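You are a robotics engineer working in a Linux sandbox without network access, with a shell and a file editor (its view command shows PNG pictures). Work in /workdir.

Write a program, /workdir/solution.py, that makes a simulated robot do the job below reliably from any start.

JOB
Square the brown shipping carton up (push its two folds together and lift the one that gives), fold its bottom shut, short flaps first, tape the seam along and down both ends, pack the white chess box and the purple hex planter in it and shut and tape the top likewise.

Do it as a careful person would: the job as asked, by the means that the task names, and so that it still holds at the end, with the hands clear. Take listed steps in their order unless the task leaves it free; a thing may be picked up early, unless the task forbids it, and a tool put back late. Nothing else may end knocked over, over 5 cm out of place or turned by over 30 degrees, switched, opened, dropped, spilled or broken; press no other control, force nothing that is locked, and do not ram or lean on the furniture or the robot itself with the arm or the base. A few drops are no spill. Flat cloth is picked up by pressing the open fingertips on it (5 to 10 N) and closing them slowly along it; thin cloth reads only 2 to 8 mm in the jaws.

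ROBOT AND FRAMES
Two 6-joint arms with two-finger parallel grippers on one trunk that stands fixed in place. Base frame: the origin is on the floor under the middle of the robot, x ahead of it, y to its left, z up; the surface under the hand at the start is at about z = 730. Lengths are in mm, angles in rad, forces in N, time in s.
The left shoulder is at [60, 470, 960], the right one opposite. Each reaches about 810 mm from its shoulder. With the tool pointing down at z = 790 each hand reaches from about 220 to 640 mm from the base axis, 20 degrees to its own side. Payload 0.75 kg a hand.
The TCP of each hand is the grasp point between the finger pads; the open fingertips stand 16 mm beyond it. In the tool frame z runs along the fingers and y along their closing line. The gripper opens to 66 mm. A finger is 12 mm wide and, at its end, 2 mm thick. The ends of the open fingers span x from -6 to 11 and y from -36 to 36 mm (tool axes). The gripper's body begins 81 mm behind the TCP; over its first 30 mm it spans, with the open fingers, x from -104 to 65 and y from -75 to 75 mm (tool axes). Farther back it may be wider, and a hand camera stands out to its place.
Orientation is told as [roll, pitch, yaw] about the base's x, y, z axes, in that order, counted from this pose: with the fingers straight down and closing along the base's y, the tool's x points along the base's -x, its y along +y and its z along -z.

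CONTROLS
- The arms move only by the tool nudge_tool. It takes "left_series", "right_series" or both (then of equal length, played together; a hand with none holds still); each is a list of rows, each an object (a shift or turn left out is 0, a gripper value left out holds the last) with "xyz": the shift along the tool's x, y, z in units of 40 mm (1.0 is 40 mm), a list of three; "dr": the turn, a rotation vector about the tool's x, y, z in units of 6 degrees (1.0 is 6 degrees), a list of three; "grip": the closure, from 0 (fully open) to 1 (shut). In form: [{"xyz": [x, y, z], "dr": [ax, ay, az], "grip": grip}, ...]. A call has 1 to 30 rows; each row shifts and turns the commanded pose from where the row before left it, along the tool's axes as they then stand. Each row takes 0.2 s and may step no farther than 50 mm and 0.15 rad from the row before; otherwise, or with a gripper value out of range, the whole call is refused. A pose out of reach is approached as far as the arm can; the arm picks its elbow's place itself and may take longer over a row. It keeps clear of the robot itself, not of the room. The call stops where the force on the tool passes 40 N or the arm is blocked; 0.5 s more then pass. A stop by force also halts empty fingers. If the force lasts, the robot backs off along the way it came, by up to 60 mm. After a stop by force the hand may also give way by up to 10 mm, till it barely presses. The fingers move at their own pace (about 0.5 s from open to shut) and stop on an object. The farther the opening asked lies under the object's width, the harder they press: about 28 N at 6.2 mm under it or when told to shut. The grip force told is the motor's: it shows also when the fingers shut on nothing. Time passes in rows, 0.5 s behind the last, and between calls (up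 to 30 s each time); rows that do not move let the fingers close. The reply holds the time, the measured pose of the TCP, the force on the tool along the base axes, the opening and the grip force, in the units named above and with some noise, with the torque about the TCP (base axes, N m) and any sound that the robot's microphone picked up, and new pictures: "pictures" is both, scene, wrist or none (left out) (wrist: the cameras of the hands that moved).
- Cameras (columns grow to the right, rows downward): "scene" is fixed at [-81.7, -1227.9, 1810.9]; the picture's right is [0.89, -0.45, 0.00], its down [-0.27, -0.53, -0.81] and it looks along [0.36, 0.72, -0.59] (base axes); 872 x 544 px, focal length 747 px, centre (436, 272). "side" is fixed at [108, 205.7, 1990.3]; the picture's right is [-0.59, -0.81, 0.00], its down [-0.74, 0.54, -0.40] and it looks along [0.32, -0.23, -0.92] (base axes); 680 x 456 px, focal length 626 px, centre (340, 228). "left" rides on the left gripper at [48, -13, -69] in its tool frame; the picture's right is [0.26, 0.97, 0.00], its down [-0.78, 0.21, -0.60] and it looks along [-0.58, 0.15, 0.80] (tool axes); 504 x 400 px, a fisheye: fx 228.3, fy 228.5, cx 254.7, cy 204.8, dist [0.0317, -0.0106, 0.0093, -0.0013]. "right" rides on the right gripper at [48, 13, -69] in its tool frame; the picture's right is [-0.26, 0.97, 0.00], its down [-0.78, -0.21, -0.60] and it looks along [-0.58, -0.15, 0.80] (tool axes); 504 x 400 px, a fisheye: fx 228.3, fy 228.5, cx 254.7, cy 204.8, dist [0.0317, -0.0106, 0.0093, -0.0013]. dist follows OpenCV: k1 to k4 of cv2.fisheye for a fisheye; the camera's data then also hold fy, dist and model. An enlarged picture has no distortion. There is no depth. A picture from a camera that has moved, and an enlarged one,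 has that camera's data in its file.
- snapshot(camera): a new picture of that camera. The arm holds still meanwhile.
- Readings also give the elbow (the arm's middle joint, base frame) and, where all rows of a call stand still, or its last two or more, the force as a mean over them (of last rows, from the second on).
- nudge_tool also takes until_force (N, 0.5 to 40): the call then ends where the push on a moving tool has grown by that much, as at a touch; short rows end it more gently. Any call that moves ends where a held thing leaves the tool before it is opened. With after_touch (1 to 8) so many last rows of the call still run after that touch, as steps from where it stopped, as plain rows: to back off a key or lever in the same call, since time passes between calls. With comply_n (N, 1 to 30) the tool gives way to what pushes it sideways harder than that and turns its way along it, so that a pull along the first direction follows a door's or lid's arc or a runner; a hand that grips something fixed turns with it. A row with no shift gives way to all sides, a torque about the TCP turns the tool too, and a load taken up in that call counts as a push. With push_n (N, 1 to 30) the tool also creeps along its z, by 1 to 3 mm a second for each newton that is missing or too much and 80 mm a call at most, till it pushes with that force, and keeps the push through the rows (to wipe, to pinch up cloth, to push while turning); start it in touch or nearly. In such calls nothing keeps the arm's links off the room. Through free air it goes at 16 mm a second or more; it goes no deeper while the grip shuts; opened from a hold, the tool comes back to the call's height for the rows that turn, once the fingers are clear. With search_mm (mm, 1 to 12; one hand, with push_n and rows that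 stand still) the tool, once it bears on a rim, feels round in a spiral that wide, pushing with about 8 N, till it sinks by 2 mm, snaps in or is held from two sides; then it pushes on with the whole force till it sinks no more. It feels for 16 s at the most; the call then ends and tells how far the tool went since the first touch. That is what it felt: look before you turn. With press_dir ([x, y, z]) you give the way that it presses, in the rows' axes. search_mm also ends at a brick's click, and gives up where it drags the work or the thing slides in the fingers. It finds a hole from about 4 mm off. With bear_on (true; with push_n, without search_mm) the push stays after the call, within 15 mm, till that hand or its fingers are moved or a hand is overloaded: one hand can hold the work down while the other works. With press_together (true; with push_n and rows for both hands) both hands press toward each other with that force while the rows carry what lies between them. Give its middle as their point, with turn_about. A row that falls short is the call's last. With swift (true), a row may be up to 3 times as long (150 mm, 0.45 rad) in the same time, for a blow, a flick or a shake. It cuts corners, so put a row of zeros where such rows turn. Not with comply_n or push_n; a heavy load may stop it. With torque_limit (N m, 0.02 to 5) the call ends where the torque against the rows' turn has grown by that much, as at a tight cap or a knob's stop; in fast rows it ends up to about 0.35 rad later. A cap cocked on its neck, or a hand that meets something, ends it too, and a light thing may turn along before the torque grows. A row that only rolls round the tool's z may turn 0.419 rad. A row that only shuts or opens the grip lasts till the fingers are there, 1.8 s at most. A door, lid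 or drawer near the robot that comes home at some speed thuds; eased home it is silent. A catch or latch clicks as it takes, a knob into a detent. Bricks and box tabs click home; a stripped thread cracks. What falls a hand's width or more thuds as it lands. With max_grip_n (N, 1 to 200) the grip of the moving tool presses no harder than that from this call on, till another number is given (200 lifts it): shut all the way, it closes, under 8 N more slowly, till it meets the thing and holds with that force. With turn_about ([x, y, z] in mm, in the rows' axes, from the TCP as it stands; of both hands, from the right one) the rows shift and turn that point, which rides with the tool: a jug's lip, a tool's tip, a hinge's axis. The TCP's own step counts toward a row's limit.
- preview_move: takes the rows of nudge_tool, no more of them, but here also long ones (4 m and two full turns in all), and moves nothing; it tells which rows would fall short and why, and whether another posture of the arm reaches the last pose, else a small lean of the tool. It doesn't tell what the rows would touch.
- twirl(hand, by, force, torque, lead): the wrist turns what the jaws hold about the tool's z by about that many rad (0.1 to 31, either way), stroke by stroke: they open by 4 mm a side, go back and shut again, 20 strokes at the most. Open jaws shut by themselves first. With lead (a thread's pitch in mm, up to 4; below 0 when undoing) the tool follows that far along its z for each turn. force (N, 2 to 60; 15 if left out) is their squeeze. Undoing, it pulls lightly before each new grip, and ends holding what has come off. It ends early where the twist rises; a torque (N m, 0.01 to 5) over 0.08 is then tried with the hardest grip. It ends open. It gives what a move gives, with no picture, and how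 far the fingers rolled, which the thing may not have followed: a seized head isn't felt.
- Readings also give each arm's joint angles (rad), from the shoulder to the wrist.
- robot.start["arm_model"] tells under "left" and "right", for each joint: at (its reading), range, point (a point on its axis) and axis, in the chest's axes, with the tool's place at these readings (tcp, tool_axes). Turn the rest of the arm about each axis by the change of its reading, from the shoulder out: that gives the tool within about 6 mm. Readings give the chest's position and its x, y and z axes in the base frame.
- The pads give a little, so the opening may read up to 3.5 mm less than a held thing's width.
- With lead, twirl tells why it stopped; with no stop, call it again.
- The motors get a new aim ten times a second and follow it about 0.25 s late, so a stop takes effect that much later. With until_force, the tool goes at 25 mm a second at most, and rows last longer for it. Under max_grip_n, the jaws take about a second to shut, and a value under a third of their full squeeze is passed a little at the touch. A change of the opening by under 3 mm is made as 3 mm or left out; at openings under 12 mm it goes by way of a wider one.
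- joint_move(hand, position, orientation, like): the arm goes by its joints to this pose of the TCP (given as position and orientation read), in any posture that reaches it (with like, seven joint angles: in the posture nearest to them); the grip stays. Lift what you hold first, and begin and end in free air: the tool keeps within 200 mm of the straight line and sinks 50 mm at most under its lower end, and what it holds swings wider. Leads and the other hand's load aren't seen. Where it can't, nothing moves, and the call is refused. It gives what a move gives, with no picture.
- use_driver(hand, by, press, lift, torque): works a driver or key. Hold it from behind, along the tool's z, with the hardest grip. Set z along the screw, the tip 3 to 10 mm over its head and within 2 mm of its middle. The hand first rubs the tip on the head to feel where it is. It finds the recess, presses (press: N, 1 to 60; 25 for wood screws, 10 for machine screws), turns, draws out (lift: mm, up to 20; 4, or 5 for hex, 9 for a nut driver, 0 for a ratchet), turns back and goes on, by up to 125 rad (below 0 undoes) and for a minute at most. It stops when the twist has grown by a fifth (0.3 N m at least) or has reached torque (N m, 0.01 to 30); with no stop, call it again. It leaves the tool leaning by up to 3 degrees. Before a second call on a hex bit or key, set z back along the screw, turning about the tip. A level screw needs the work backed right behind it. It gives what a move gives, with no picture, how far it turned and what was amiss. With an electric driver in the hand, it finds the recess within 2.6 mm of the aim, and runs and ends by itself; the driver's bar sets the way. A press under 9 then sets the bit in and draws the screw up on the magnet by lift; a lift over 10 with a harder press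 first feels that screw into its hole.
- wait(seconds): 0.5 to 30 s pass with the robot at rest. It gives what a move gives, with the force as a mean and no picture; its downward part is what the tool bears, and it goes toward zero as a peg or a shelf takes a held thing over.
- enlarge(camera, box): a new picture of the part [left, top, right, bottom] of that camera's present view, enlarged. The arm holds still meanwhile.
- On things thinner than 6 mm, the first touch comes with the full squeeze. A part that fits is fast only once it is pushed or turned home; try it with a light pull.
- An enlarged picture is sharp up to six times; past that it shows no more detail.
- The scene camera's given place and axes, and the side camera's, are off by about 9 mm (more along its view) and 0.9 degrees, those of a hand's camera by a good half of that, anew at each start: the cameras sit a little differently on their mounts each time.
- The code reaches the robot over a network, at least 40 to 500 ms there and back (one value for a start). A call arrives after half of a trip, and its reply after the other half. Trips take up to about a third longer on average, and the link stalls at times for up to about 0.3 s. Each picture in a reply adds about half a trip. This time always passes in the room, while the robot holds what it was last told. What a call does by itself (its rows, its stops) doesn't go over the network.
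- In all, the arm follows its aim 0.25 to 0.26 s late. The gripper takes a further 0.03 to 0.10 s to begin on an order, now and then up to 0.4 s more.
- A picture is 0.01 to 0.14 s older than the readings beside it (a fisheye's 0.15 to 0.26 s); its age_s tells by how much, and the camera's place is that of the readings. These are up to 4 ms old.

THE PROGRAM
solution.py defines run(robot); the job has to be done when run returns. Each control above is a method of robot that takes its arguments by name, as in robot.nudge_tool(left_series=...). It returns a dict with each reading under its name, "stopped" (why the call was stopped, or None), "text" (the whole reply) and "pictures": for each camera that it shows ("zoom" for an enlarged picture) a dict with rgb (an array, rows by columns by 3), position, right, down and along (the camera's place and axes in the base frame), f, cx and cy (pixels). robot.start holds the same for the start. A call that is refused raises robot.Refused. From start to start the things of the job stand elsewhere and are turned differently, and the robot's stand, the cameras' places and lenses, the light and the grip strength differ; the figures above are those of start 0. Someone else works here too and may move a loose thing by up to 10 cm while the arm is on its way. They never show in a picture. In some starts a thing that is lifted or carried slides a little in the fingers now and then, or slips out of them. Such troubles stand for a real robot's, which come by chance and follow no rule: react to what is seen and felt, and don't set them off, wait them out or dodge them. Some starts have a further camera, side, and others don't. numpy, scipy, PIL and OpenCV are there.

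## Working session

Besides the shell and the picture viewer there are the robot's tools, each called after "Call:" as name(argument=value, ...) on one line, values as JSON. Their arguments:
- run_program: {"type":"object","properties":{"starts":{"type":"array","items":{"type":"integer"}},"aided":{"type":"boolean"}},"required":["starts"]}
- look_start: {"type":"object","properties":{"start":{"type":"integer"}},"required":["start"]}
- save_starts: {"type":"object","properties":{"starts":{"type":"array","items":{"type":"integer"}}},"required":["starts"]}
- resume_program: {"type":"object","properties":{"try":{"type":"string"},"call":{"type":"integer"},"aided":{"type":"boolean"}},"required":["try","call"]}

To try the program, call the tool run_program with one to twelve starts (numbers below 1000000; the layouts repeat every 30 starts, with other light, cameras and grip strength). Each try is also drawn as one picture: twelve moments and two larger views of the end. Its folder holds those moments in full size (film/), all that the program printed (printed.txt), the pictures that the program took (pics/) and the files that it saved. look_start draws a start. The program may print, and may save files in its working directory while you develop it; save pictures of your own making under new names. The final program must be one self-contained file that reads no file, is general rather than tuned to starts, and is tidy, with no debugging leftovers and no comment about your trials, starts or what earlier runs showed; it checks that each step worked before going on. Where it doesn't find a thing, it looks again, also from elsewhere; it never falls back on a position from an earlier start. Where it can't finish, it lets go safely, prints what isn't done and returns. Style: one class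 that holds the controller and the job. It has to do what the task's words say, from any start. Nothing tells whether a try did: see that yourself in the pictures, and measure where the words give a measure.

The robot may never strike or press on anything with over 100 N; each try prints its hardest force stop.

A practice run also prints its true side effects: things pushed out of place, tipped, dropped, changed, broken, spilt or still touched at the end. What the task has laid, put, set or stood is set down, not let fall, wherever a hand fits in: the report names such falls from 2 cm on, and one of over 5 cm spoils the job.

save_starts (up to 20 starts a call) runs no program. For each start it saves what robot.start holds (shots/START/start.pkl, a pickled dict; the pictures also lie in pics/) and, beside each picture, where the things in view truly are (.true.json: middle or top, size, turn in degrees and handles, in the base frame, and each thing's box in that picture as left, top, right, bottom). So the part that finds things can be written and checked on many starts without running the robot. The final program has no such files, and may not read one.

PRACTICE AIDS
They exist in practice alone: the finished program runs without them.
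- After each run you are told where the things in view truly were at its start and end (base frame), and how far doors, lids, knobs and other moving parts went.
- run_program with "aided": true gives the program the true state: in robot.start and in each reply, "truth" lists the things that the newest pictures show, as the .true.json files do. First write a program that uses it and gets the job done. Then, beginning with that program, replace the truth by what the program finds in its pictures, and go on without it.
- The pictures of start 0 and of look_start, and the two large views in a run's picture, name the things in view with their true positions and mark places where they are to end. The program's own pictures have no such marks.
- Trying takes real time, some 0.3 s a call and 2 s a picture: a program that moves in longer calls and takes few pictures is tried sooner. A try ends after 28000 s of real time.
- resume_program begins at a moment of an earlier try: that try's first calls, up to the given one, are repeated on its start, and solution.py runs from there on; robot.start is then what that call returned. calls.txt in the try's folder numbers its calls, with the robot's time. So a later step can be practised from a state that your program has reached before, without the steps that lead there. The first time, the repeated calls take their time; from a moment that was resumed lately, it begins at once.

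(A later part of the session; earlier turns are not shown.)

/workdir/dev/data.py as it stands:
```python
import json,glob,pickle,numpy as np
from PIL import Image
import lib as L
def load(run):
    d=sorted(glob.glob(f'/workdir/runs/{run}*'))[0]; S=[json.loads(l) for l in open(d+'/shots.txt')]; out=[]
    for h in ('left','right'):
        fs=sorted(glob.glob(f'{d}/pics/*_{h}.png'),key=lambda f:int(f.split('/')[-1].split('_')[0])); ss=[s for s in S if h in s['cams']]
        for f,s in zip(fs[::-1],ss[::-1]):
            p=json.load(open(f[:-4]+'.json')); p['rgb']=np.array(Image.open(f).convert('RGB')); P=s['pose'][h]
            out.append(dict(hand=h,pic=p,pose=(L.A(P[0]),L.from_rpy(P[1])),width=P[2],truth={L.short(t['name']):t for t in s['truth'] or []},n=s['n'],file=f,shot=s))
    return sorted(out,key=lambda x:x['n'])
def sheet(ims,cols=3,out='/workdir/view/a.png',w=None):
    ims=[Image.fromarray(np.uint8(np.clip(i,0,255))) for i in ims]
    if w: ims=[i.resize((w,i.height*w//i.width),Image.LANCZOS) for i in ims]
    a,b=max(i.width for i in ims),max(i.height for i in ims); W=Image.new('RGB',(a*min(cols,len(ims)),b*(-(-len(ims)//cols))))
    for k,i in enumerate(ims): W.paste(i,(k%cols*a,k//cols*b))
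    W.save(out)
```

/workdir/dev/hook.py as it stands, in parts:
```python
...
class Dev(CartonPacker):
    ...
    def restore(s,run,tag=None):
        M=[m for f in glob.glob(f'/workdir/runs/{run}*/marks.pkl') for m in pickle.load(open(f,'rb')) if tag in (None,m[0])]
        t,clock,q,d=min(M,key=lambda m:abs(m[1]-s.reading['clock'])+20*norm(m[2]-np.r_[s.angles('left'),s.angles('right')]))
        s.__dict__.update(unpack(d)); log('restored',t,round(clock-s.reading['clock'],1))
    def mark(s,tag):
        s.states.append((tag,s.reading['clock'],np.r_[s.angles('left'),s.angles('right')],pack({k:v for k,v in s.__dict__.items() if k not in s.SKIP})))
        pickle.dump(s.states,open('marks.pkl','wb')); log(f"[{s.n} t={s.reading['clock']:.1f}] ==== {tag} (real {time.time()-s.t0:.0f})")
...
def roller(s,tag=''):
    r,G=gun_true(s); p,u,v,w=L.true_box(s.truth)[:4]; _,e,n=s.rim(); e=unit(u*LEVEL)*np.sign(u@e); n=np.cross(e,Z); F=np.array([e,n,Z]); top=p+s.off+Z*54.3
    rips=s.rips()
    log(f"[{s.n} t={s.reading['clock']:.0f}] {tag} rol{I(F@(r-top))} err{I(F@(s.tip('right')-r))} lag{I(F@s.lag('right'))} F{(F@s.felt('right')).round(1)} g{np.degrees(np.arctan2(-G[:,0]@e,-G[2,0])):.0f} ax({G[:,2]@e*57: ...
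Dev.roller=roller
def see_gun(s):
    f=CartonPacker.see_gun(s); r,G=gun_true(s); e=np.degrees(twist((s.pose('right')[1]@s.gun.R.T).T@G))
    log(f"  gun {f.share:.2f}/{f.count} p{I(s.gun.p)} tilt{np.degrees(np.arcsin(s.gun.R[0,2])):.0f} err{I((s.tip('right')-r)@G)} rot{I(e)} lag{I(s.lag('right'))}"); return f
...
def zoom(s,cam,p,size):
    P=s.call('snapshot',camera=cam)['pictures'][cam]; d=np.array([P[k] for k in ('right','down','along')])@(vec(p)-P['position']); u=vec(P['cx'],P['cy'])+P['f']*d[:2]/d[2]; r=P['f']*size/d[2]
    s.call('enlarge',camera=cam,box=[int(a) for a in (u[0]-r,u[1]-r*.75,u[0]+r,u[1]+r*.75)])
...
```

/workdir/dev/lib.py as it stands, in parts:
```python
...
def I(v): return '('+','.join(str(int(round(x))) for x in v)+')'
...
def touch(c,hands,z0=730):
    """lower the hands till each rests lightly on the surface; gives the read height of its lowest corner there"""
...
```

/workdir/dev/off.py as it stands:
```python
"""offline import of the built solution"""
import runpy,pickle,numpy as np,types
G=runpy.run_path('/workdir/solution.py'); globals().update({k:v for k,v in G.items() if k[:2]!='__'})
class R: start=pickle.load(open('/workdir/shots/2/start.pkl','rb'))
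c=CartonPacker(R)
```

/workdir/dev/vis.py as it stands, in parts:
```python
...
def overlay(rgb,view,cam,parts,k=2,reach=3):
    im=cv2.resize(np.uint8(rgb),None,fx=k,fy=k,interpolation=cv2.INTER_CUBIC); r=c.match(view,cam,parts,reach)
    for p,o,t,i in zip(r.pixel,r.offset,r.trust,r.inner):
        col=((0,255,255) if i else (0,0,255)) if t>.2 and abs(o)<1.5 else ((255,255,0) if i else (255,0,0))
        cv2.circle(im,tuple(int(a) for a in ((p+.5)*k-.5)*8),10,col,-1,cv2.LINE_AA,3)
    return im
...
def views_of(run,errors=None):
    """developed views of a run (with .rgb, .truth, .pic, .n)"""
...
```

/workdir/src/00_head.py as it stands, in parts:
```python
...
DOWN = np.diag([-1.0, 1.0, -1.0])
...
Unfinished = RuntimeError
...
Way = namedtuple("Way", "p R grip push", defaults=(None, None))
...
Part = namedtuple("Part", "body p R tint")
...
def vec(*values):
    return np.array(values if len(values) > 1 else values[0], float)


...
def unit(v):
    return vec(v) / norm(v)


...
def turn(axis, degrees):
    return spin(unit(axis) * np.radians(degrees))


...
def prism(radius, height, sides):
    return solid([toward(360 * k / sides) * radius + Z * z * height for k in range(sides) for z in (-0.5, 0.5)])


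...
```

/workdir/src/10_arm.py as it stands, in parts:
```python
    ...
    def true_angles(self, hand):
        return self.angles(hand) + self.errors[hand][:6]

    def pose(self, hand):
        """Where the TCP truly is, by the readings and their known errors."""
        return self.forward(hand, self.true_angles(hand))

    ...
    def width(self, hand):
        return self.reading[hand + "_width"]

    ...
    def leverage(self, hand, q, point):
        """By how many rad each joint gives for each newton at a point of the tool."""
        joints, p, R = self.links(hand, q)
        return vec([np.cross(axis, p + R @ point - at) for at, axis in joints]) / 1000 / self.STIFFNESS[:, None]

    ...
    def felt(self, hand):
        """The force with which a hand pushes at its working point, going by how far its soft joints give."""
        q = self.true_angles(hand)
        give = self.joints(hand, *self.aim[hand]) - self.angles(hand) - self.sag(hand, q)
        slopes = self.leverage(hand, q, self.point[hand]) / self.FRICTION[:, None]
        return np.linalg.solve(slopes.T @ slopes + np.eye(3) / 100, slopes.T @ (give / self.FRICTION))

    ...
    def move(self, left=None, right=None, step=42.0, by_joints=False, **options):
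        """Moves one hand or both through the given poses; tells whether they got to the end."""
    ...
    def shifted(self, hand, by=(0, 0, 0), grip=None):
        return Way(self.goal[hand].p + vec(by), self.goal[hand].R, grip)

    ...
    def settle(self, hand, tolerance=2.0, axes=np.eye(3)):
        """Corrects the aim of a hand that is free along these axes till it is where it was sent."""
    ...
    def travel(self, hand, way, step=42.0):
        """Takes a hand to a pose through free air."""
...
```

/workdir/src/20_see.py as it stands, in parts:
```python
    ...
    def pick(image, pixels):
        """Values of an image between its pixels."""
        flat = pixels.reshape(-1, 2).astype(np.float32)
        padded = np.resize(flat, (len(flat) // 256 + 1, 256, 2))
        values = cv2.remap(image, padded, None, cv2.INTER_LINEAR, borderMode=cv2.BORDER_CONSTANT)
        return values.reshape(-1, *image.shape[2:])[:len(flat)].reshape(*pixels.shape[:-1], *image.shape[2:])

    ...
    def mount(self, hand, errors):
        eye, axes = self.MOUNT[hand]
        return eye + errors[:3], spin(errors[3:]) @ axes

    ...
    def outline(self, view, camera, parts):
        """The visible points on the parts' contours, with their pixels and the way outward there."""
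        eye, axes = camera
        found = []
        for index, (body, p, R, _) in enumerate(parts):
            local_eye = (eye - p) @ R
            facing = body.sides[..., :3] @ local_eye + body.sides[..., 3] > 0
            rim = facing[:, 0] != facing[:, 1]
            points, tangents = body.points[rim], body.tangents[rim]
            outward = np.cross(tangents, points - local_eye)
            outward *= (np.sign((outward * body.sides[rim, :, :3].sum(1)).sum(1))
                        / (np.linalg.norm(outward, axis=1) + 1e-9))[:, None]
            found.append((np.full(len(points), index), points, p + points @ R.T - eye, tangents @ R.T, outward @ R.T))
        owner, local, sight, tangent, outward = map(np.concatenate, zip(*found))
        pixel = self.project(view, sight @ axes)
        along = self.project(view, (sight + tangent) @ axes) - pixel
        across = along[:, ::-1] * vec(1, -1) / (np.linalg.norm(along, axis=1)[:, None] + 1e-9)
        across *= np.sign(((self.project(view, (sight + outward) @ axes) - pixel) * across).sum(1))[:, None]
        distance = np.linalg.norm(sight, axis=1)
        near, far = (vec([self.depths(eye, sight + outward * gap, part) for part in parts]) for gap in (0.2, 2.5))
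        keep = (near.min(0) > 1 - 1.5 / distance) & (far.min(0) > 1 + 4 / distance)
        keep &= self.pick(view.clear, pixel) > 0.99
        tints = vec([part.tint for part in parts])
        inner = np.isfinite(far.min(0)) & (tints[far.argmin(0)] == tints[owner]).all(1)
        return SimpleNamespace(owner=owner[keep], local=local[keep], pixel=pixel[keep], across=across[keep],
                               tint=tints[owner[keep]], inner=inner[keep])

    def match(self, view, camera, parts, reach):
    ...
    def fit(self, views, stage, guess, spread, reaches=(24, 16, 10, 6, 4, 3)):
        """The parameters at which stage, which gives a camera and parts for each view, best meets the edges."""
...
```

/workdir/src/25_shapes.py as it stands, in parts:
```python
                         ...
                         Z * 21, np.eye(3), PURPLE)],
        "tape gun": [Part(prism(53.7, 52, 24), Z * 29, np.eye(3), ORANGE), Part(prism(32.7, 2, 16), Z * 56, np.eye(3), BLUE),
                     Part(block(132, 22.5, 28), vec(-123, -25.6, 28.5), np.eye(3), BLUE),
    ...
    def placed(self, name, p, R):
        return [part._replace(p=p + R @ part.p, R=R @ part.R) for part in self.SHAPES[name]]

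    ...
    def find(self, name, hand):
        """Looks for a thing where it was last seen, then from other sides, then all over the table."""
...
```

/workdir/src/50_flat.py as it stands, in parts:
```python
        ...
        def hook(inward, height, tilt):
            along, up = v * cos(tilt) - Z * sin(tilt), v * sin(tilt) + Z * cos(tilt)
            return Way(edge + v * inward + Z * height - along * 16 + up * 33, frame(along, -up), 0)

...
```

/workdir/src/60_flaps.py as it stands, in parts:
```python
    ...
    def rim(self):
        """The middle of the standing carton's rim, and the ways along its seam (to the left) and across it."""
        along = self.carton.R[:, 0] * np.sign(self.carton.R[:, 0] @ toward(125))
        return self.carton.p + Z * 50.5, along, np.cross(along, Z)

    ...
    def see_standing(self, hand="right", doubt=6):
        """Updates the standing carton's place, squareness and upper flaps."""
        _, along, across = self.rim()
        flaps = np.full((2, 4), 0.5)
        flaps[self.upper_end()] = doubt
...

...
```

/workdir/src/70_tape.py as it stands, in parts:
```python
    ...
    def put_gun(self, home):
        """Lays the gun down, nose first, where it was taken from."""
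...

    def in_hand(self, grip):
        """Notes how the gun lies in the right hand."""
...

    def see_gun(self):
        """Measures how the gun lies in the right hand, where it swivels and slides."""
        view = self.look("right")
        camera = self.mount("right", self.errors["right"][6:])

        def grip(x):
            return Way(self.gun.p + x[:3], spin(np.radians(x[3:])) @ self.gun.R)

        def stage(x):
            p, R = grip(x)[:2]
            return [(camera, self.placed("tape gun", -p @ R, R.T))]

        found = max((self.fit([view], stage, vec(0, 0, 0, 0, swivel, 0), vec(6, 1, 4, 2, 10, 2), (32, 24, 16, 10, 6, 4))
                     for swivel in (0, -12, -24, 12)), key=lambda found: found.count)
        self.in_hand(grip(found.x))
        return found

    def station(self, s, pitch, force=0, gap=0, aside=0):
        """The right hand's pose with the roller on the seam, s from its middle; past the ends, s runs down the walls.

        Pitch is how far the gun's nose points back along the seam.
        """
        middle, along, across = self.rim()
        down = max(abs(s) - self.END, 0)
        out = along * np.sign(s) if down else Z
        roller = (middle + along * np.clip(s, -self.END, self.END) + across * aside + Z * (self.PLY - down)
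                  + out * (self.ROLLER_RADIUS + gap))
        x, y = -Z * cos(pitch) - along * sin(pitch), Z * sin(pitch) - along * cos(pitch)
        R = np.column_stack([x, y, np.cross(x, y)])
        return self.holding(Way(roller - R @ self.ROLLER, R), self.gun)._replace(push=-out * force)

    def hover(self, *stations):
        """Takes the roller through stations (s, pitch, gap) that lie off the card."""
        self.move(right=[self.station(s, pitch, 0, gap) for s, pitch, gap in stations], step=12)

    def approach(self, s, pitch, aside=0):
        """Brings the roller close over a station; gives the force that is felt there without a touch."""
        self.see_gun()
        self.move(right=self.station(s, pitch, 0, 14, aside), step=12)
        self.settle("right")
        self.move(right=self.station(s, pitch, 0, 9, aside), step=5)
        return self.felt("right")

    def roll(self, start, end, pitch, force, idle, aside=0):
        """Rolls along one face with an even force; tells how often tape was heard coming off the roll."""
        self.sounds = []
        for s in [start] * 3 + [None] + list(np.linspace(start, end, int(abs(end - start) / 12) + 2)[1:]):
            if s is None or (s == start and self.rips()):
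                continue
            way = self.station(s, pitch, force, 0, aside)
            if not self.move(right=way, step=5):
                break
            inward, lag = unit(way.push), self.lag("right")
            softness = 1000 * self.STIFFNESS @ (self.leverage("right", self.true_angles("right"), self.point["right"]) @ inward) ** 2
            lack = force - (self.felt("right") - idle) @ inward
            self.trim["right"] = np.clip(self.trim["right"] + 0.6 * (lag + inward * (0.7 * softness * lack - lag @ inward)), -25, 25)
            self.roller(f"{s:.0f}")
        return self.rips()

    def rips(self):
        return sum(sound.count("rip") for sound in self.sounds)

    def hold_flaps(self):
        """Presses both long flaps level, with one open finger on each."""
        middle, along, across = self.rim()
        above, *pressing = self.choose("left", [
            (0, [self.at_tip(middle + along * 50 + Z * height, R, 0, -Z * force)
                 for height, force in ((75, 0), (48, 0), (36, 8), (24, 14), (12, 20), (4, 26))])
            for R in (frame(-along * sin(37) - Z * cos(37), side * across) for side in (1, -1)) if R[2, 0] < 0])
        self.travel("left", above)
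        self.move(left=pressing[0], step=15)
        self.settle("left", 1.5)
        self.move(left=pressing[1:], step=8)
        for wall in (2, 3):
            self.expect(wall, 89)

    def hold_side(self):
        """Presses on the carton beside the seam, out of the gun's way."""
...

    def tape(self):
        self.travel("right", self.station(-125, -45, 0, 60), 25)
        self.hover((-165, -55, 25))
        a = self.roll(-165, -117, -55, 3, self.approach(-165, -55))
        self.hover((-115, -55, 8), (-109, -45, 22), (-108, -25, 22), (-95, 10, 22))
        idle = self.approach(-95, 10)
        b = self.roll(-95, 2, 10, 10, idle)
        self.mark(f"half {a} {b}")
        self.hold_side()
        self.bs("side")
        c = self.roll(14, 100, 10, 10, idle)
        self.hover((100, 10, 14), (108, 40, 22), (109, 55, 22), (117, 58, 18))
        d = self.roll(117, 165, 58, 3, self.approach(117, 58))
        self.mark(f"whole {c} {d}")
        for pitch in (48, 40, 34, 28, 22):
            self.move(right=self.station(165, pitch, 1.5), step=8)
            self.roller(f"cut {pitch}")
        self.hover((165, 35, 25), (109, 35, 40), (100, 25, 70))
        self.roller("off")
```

```bash
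cd /workdir && python - <<'E'
import re
s=open('src/20_see.py').read()
old=s[s.index("        keep = (near.min(0) > 1 - 1.5"):s.index("        return SimpleNamespace(owner=owner[keep]")]
new='''        tints = vec([part.tint for part in parts])
        inner = np.isfinite(far.min(0)) & (tints[far.argmin(0)] == tints[owner]).all(1)
        keep = (near.min(0) > 1 - 1.5 / distance) & ~(inner & (far.min(0) < 1 + 4 / distance))
        keep &= self.pick(view.clear, pixel) > 0.99
'''
open('src/20_see.py','w').write(s.replace(old,new))
E
tools/build; cat > /tmp/g.py <<'E'
exec(open('/workdir/dev/vis.py').read())
V=[v for v in views_of('077_start2') if v.hand=='right']
M=pickle.load(open(glob.glob('/workdir/runs/077_start2*/marks.pkl')[0],'rb')) if 0 else None
ims=[]
for v in V:
    if v.n not in (32,38,50,85): continue
    c.look=lambda h:v
    c.errors={k:vec(x) for k,x in v.shot['errors'].items()}
    c.gun=Way(vec(-78,-25.6,27),turn(Y,-32)@DOWN@turn(Z,180))
    f=c.see_gun(); print(v.n,round(f.share,2),f.count,c.gun.p,np.degrees(np.arcsin(c.gun.R[0,2])).round(1),f.x,f.doubt)
    p,R_=c.gun[:2]
    ims.append(overlay(v.rgb,v,c.mount('right',c.errors['right'][6:]),c.placed('tape gun',-p@R_,R_.T),k=2)[100:700,150:850])
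from PIL import Image
Image.fromarray(np.vstack([np.hstack(ims[:2]),np.hstack(ims[2:])])).save('/workdir/view/a.png')
E
python /tmp/g.py
```

```text
1375 solution.py
32 0.73 47 [-81.24 -26.28  22.89] 50.1 [ -3.24  -0.68  -4.11  -0.12 -18.12  -0.43] [0.53 0.54 0.86 0.63 0.51 0.43]
38 0.65 32 [-78.93 -26.14  27.03] 32.6 [-0.93 -0.54  0.03 -0.28 -0.56 -0.32] [0.41 0.51 1.12 0.96 0.84 0.41]
50 0.54 28 [-80.84 -26.44  28.05] 33.5 [-2.84 -0.84  1.05 -0.75 -1.48 -1.01] [0.57 0.55 1.32 1.01 1.21 0.45]
85 0.33 14 [-74.48 -26.04  25.29] 30.8 [ 3.52 -0.44 -1.71 -0.37  1.21 -0.33] [0.88 0.63 1.48 1.51 1.67 0.64]
```

View /workdir/view/a.png

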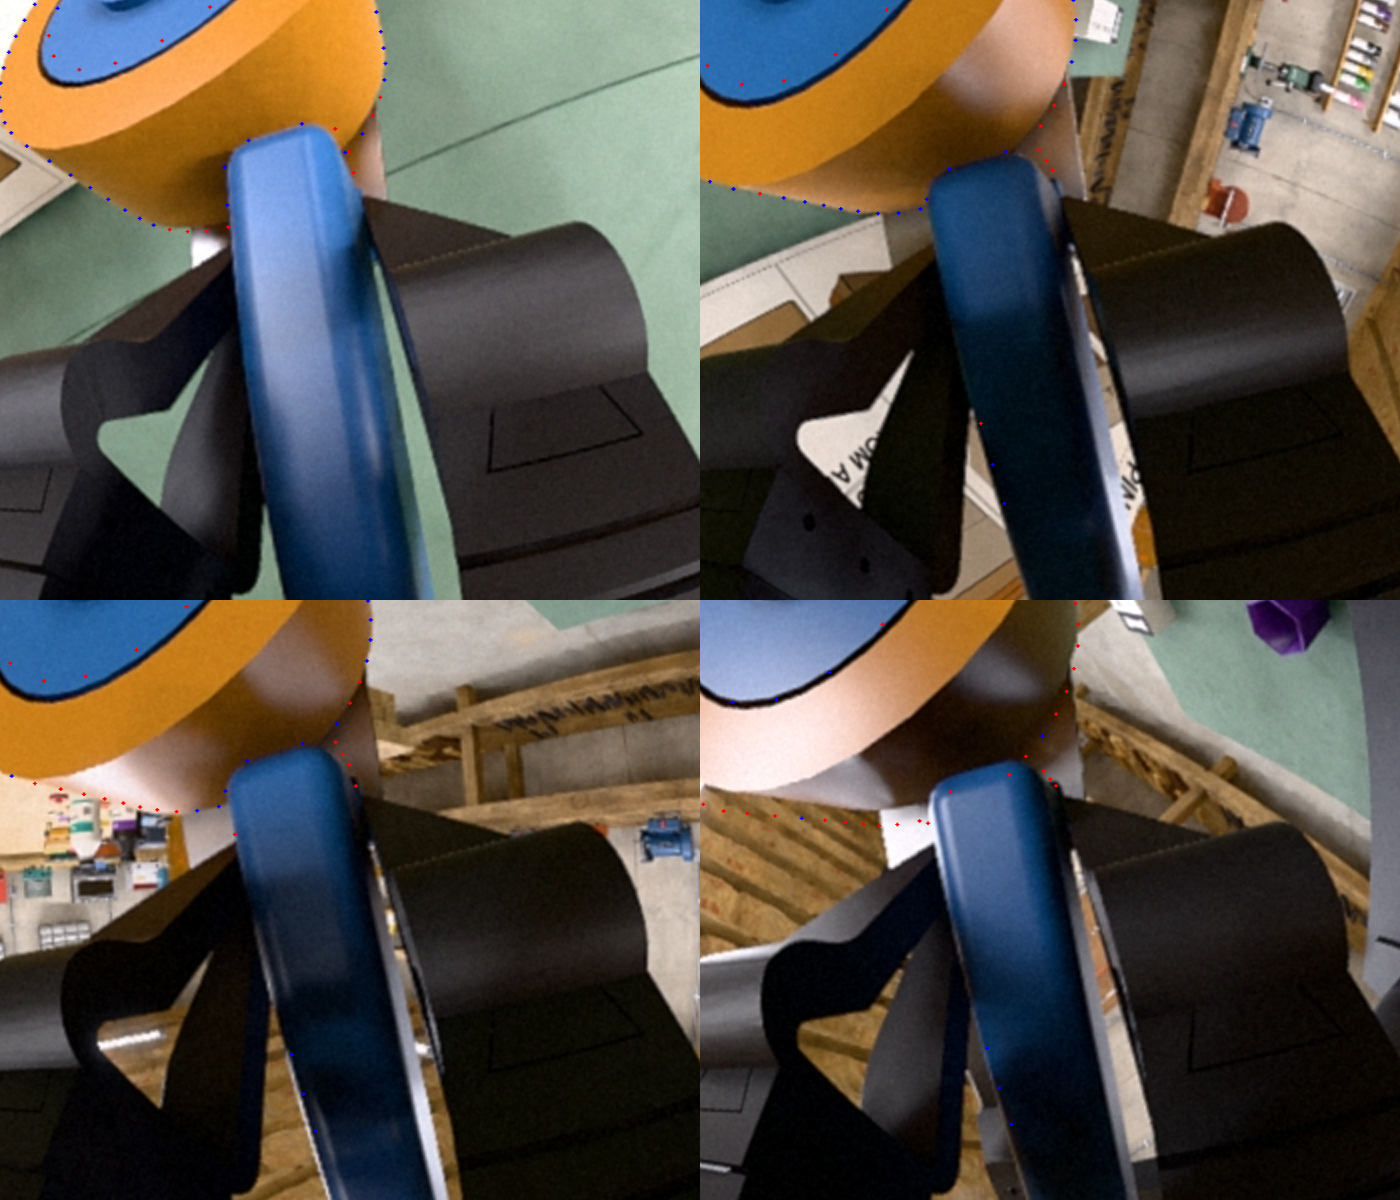

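```bash
cd /workdir && cat > /tmp/g2.py <<'E'
exec(open('/workdir/dev/vis.py').read())
from PIL import Image
V=[v for v in views_of('077_start2') if v.hand=='right' and v.n in (32,38,50,85)]
ims=[cv2.resize(np.uint8(v.rgb)[0:170,40:300],None,fx=3,fy=3,interpolation=cv2.INTER_CUBIC) for v in V]
Image.fromarray(np.vstack([np.hstack(ims[:2]),np.hstack(ims[2:])])).save('/workdir/view/a.png')
E
python /tmp/g2.py
```

```text
(no output)
```

View /workdir/view/a.png

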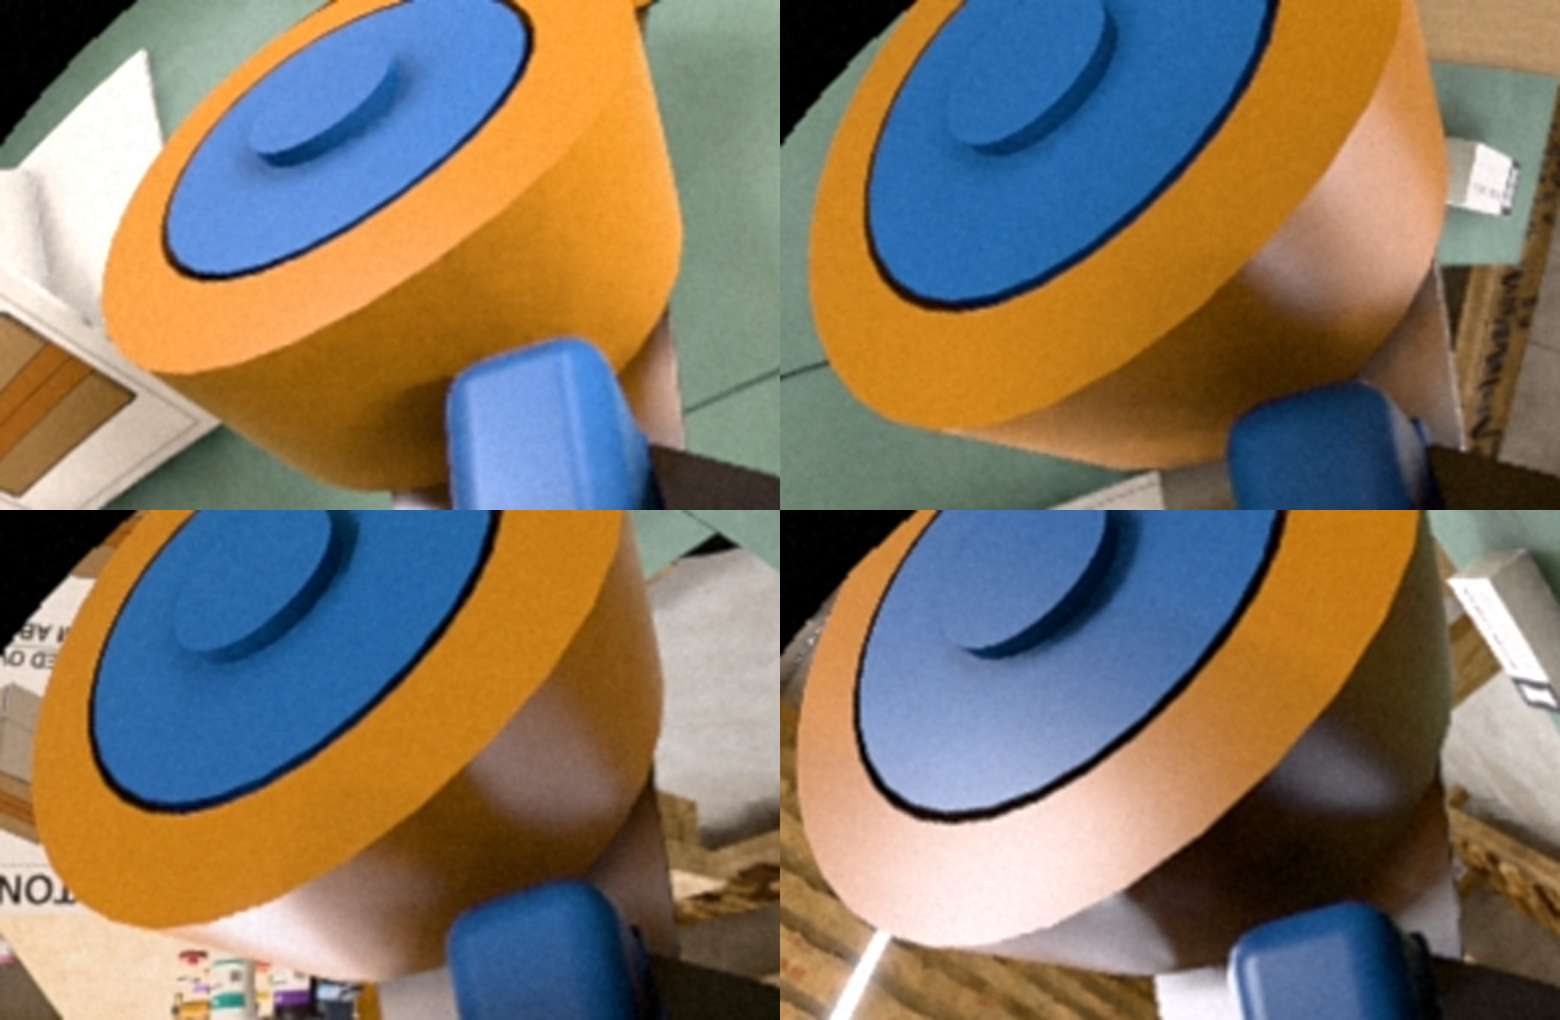

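```bash
cd /workdir && cat > /tmp/g3.py <<'E'
exec(open('/workdir/dev/vis.py').read())
from PIL import Image
V=[v for v in views_of('077_start2') if v.hand=='right' and v.n in (32,38,50,85)]
P0=c.SHAPES['tape gun']
def run(r,z,show=False,sides=32):
    c.SHAPES['tape gun']=[P0[0]._replace(body=prism(53.7,52,32)),Part(prism(r,2,sides),Z*z,np.eye(3),c.BLUE),*P0[2:]]
    out=[];ims=[]
    for v in V:
        c.look=lambda h:v
        c.errors={k:vec(x) for k,x in v.shot['errors'].items()}
        c.gun=Way(vec(-78,-25.6,27),turn(Y,-32)@DOWN@turn(Z,180))
        f=c.see_gun(); out.append(f.count)
        if show:
            print(v.n,round(f.share,2),f.count,c.gun.p,np.degrees(np.arcsin(c.gun.R[0,2])).round(1),f.x,f.doubt)
            p,R_=c.gun[:2]
            ims.append(overlay(v.rgb,v,c.mount('right',c.errors['right'][6:]),c.placed('tape gun',-p@R_,R_.T),k=3)[0:510,120:900])
    if show: Image.fromarray(np.vstack([np.hstack(ims[:2]),np.hstack(ims[2:])])).save('/workdir/view/a.png')
    return out
best=(0,)
for r in (33,34,35,36,37):
    row=[]
    for z in (55.2,56,57,58):
        o=run(r,z); row.append(o); best=max(best,(sum(o),r,z))
    print(r,row)
print(best); run(*best[1:],True)
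E
python /tmp/g3.py
```

```text
33 [[np.int64(45), np.int64(31), np.int64(29), np.int64(21)], [np.int64(50), np.int64(31), np.int64(31), np.int64(21)], [np.int64(48), np.int64(29), np.int64(31), np.int64(21)], [np.int64(47), np.int64(29), np.int64(32), np.int64(23)]]
34 [[np.int64(47), np.int64(36), np.int64(32), np.int64(26)], [np.int64(54), np.int64(35), np.int64(33), np.int64(24)], [np.int64(52), np.int64(35), np.int64(32), np.int64(23)], [np.int64(43), np.int64(33), np.int64(34), np.int64(23)]]
35 [[np.int64(47), np.int64(40), np.int64(36), np.int64(24)], [np.int64(57), np.int64(40), np.int64(37), np.int64(25)], [np.int64(55), np.int64(39), np.int64(35), np.int64(26)], [np.int64(44), np.int64(37), np.int64(32), np.int64(26)]]
36 [[np.int64(49), np.int64(40), np.int64(38), np.int64(23)], [np.int64(61), np.int64(41), np.int64(39), np.int64(24)], [np.int64(51), np.int64(38), np.int64(36), np.int64(25)], [np.int64(48), np.int64(38), np.int64(32), np.int64(25)]]
37 [[np.int64(49), np.int64(43), np.int64(38), np.int64(21)], [np.int64(50), np.int64(37), np.int64(37), np.int64(23)], [np.int64(50), np.int64(36), np.int64(34), np.int64(24)], [np.int64(48), np.int64(36), np.int64(33), np.int64(25)]]
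(np.int64(165), 36, 56)
32 0.9 61 [-81.01 -26.36  23.07] 50.4 [ -3.01  -0.76  -3.93  -0.19 -18.38  -0.31] [0.55 0.52 0.65 0.46 0.43 0.39]
38 0.84 41 [-79.07 -25.77  26.05] 33.4 [-1.07 -0.17 -0.95  0.32 -1.43 -0.75] [0.4  0.49 0.81 0.5  0.74 0.36]
50 0.72 39 [-80.4  -25.71  26.07] 35.7 [-2.4  -0.11 -0.93 -0.38 -3.74 -1.76] [0.58 0.49 1.02 0.59 0.96 0.41]
85 0.51 24 [-77.85 -25.4   25.48] 29.8 [ 0.15  0.2  -1.52  0.97  2.15  1.37] [0.66 0.63 1.32 0.7  1.42 0.58]
```

View /workdir/view/a.png

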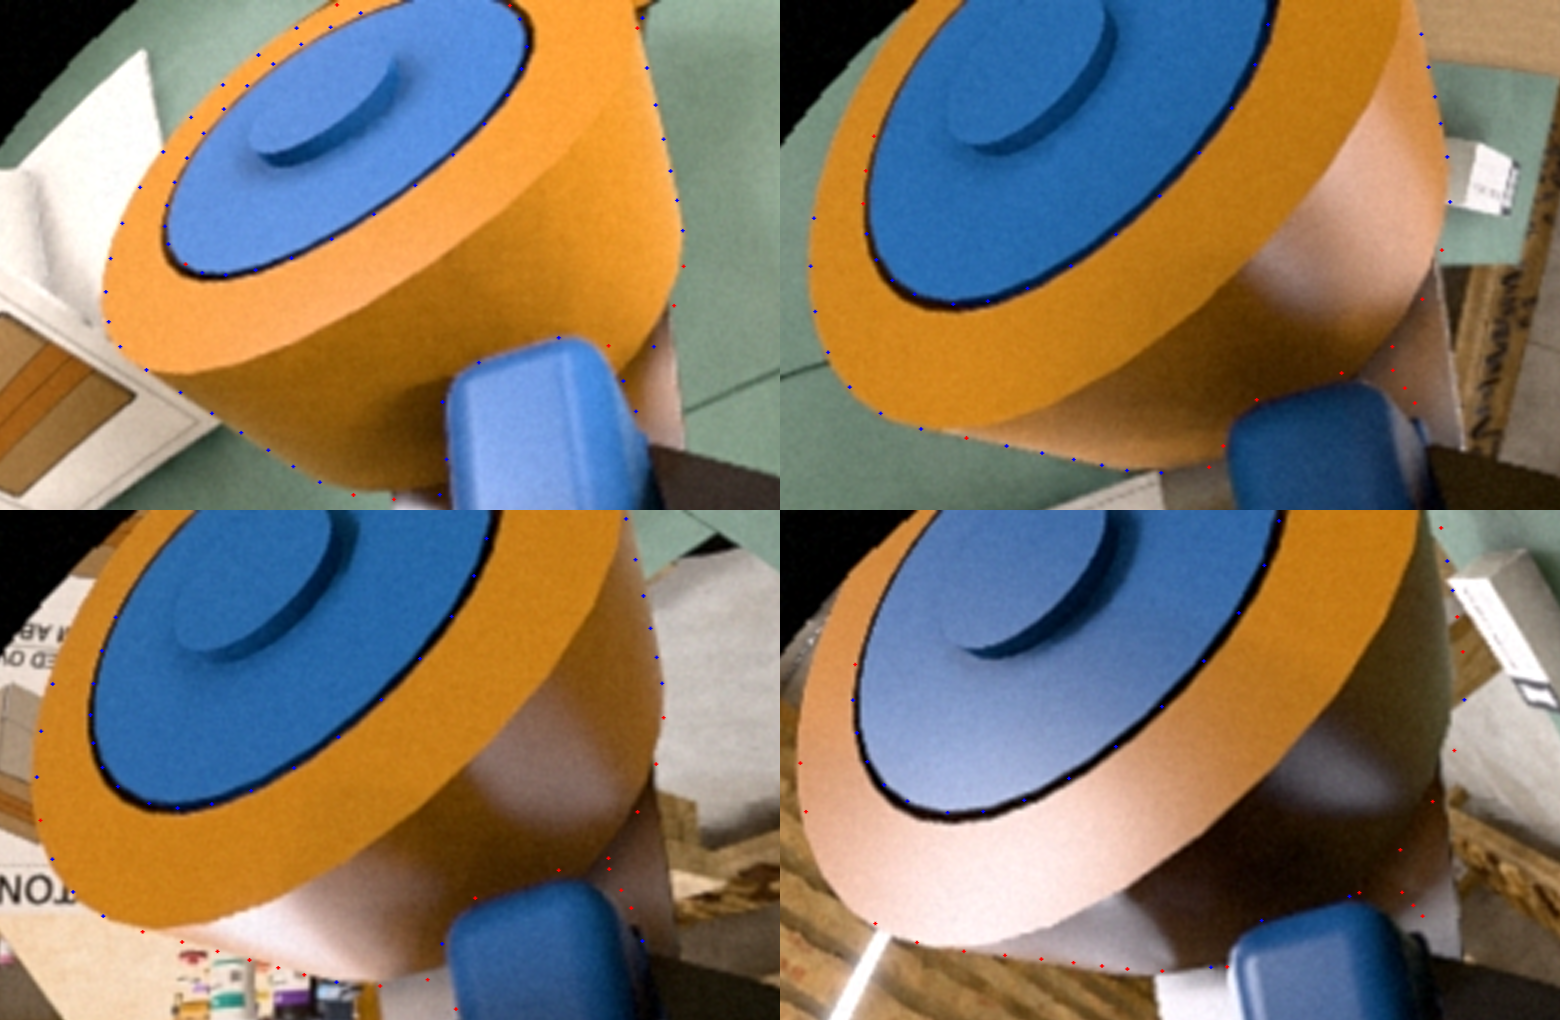

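```bash
cd /workdir && python - <<'E'
s=open('src/25_shapes.py').read()
s=s.replace("Part(prism(53.7, 52, 24), Z * 29, np.eye(3), ORANGE), Part(prism(32.7, 2, 16), Z * 56, np.eye(3), BLUE),","Part(prism(53.7, 52, 32), Z * 29, np.eye(3), ORANGE), Part(prism(36, 2, 40), Z * 56, np.eye(3), BLUE),")
open('src/25_shapes.py','w').write(s)
s=open('src/70_tape.py').read()
a=s.index("        found = max((self.fit([view], stage"); b=s.index("    def station(")
s=s[:a]+'''        found = max((self.fit([view], stage, vec(0, 0, 0, 0, swivel, 0), vec(6, 1, 4, 2, 10, 2), (32, 24, 16, 10, 6, 4))
                     for swivel in (0, -12, -24, 12)), key=lambda found: found.count)
        if found.share > 0.4:
            self.in_hand(grip(found.x))
        return found

'''+s[b:]
a=s.index("    def hover("); b=s.index("    def hold_flaps(")
s=s[:a]+'''    def hover(self, *stations):
        """Takes the roller through stations (s, pitch, gap) that lie off the card."""
        self.trim["right"] = np.zeros(3)
        self.move(right=[self.station(s, pitch, 0, gap) for s, pitch, gap in stations], step=12)

    def approach(self, s, pitch, aside):
        """Brings the roller close over a station; gives the force that is felt there without a touch."""
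        self.see_gun()
        self.move(right=self.station(s, pitch, 0, 17, aside), step=12)
        self.settle("right")
        self.move(right=self.station(s, pitch, 0, 12, aside), step=5)
        self.sounds = []
        return self.felt("right")

    def roll(self, s, pitch, force, idle, aside):
        """Rolls on to a station, and corrects track and force from there on; tells whether the roller is on the card."""
        way = self.station(s, pitch, force, 0, aside)
        if not self.move(right=way, step=5):
            return False
        inward, lag, across = unit(way.push), self.lag("right"), self.rim()[2]
        if abs(s) < self.END:
            lag += across * (across @ (way.p - self.pose("right")[0] - lag))
        softness = 1000 * self.STIFFNESS @ (self.leverage("right", self.true_angles("right"), self.point["right"]) @ inward) ** 2
        lack = force - (self.felt("right") - idle) @ inward
        self.trim["right"] = np.clip(self.trim["right"] + 0.6 * (lag + inward * (0.7 * softness * lack - lag @ inward)), -25, 25)
        self.roller(f"{s:.0f}")
        return lag @ inward > -14

    def rips(self):
        """How often tape has been heard coming off the roll: once for each short stretch that sticks."""
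        return sum(sound.count("rip") for sound in self.sounds)

'''+s[b:]
a=s.index("    def tape(self):")
s=s[:a]+'''    # For each pass over a stretch: how far beside the seam it aims, and how much harder it presses.
    PASSES = ((0, 1), (0, 1.2), (8, 1.2), (-8, 1.2), (0, 1.4))

    def tape_wall(self, stations, pitch):
        for aside, harder in self.PASSES:
            self.hover((stations[0], pitch, 20))
            idle = self.approach(stations[0], pitch, aside)
            for _ in range(3):
                if not self.rips():
                    self.roll(stations[0], pitch, 2.8 * harder, idle, aside)
            for s in stations[1:]:
                self.roll(s, pitch, 2.8 * harder, idle, aside)
            if self.rips() >= 3:
                return
            self.hover((stations[-1], pitch, 20))
        raise Unfinished("the tape doesn't stick on an end wall")

    def tape_seam(self):
        """Rolls along the seam; the left hand makes way once enough tape holds the flaps."""
        in_the_way = True
        for count, (aside, harder) in enumerate(self.PASSES):
            s = -98 - 2 * count
            self.hover((s, 10, 22))
            idle = self.approach(s, 10, aside)
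            for _ in range(3):
                if not self.rips():
                    self.roll(s, 10, 11 * harder, idle, aside)
            while s < 104 and (s < 88 or self.rips() < 12):
                s += 11 if s < 75 else 5
                if not self.roll(s, 10, 11 * harder, idle, aside):
                    break
                if in_the_way and s > -8:
                    if self.rips() < 5:
                        break
                    self.mark("half")
                    self.hold_side()
                    in_the_way = False
            self.hover((s, 10, 22))
            if self.rips() >= 12:
                return
        raise Unfinished("the tape doesn't stick along the seam")

    def tape(self):
        self.travel("right", self.station(-125, -45, 0, 60), 25)
        self.tape_wall(np.linspace(-165, -117, 6), -55)
        self.hover((-115, -55, 8), (-109, -45, 22), (-108, -25, 22))
        self.tape_seam()
        self.mark("seam")
        self.hover((108, 40, 22), (109, 55, 22))
        self.tape_wall(np.linspace(117, 165, 6), 58)
        self.mark("whole")
        for pitch in (48, 40, 34, 28, 22):
            self.move(right=self.station(165, pitch, 1.5), step=8)
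            self.roller(f"cut {pitch}")
        self.hover((165, 35, 25), (109, 35, 40), (100, 25, 70))
        self.roller("off")
'''
open('src/70_tape.py','w').write(s)
s=open('dev/hook.py').read()
s=s.replace("""F{(F@s.felt('right')).round(1)} g""","""tr{I(F@s.trim['right'])} F{(F@s.felt('right')).round(1)} g""").replace(" w{s.width('right'):.1f} c{I(p[:2])}"," c{I(p[:2])}")
open('dev/hook.py','w').write(s)
E
cat > tests/t.py <<'E'
def test(c):
    c.restore('077_start2','gun')
    home=Way(c.goal['right'].p-Z*110,c.goal['right'].R)
    c.tape(); c.put_gun(home); c.find('tape gun','right')
    c.move(left=c.shifted('left',Z*70)); c.see_standing('left'); c.see_standing(); c.zoom('scene',c.rim()[0],170); c.zoom('side',c.rim()[0],170); c.mark('taped')
E
tools/build tests/t.py; grep -n "" runs/077_start2*/calls.txt | sed -n 243,246p | cut -c1-150; ls runs | tail -3
```

```text
1514 solution.py
243:243 444.1 s nudge_tool
244:244 445.4 s wait
245:245 445.7 s snapshot
246:246 446.3 s snapshot
075_start2
076_start2
077_start2
```

Call:
resume_program(try="077_start2", call=244, aided=true)

```text
start 2: the program ran to its end; ended at 612 s after 96 calls; force stops 0; side effects: none; picture: runs/078_start2/film.png
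truly, at the start (base frame, mm): brown shipping carton middle [385.0, -88.0, 732.0], turned -100.0 degrees; white chess box middle [536.0, 98.0, 749.0], turned -46.0 degrees; brown shipping carton inside top [341.0, -80.0, 803.0], turned -100.0 degrees; purple hex planter middle [477.0, 228.0, 751.0], turned -63.0 degrees; brown shipping carton back wall middle [361.0, -225.0, 741.0], turned to 178.0 degrees (shut 90.0, open 0.0); brown shipping carton back bottom flap middle [276.0, -211.0, 741.0], turned to 0.0 degrees (shut 90.0, open 0.0); brown shipping carton back top flap middle [447.0, -240.0, 741.0], turned to 0.0 degrees (shut 90.0, open 0.0); brown shipping carton right bottom flap middle [274.0, -246.0, 734.0], turned to -0.0 degrees (shut 90.0, open 0.0); brown shipping carton left wall middle [391.0, -53.0, 738.0], turned to 2.0 degrees (shut 90.0, open 0.0); brown shipping carton front bottom flap middle [300.0, -73.0, 732.0], turned to 0.0 degrees (shut 90.0, open 0.0); brown shipping carton front top flap middle [470.0, -102.0, 732.0], turned to 0.0 degrees (shut 90.0, open 0.0); brown shipping carton left bottom flap middle [310.0, -39.0, 738.0], turned to 0.0 degrees (shut 90.0, open 0.0); brown shipping carton left top flap middle [472.0, -67.0, 738.0], turned to 0.0 degrees (shut 90.0, open 0.0); carton leaflet middle [779.0, -173.0, 863.0], turned -94.0 degrees
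truly, at the end (base frame, mm): brown shipping carton middle [296.0, -173.0, 851.0], turned -41.0 degrees; white chess box middle [508.0, 184.0, 749.0], turned -91.0 degrees; brown shipping carton inside top [342.0, -119.0, 896.0], turned -41.0 degrees; purple hex planter middle [293.0, 188.0, 751.0], turned -65.0 degrees; brown shipping carton left bottom flap middle [289.0, -73.0, 892.0], turned to 99.9 degrees (shut 90.0, open 0.0); brown shipping carton front bottom flap middle [319.0, -146.0, 902.0], turned to 90.9 degrees (shut 90.0, open 0.0); brown shipping carton right bottom flap middle [398.0, -166.0, 889.0], turned to 104.7 degrees (shut 90.0, open 0.0); brown shipping carton left wall middle [262.0, -50.0, 851.0], turned to 89.1 degrees (shut 90.0, open 0.0); brown shipping carton back bottom flap middle [368.0, -93.0, 901.0], turned to 91.2 degrees (shut 90.0, open 0.0); brown shipping carton right wall middle [424.0, -189.0, 851.0], turned to 89.1 degrees (shut 90.0, open 0.0); brown shipping carton back wall middle [391.0, -66.0, 851.0], turned to 90.9 degrees (shut 90.0, open 0.0); brown shipping carton left top flap middle [262.0, -50.0, 769.0], turned to 0.1 degrees (shut 90.0, open 0.0); brown shipping carton right top flap middle [424.0, -189.0, 769.0], turned to 0.1 degrees (shut 90.0, open 0.0); brown shipping carton front top flap middle [296.0, -173.0, 765.0], turned to 0.4 degrees (shut 90.0, open 0.0); brown shipping carton back top flap middle [391.0, -65.0, 765.0], turned to -1.3 degrees (shut 90.0, open 0.0)
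truly, parts that move: brown shipping carton back wall turns from 90 (shut) to 0 (open) degrees: 178 at the start, 90.9 to 178 on the way, 90.9 at the end; brown shipping carton back bottom flap turns from 90 (shut) to 0 (open) degrees: 0 at the start, 0 to 91.5 on the way, 91.2 at the end; brown shipping carton back top flap turns from 90 (shut) to 0 (open) degrees: 0 at the start, -6.9 to 0 on the way, -1.3 at the end; brown shipping carton right bottom flap turns from 90 (shut) to 0 (open) degrees: -0 at the start, -0 to 111.5 on the way, 104.7 at the end; brown shipping carton left wall turns from 90 (shut) to 0 (open) degrees: 2 at the start, 2 to 89.1 on the way, 89.1 at the end; brown shipping carton front bottom flap turns from 90 (shut) to 0 (open) degrees: 0 at the start, 0 to 91 on the way, 90.9 at the end; brown shipping carton front top flap turns from 90 (shut) to 0 (open) degrees: 0 at the start, 0 to 6.8 on the way, 0.4 at the end; brown shipping carton left bottom flap turns from 90 (shut) to 0 (open) degrees: 0 at the start, 0 to 103.6 on the way, 99.9 at the end
```

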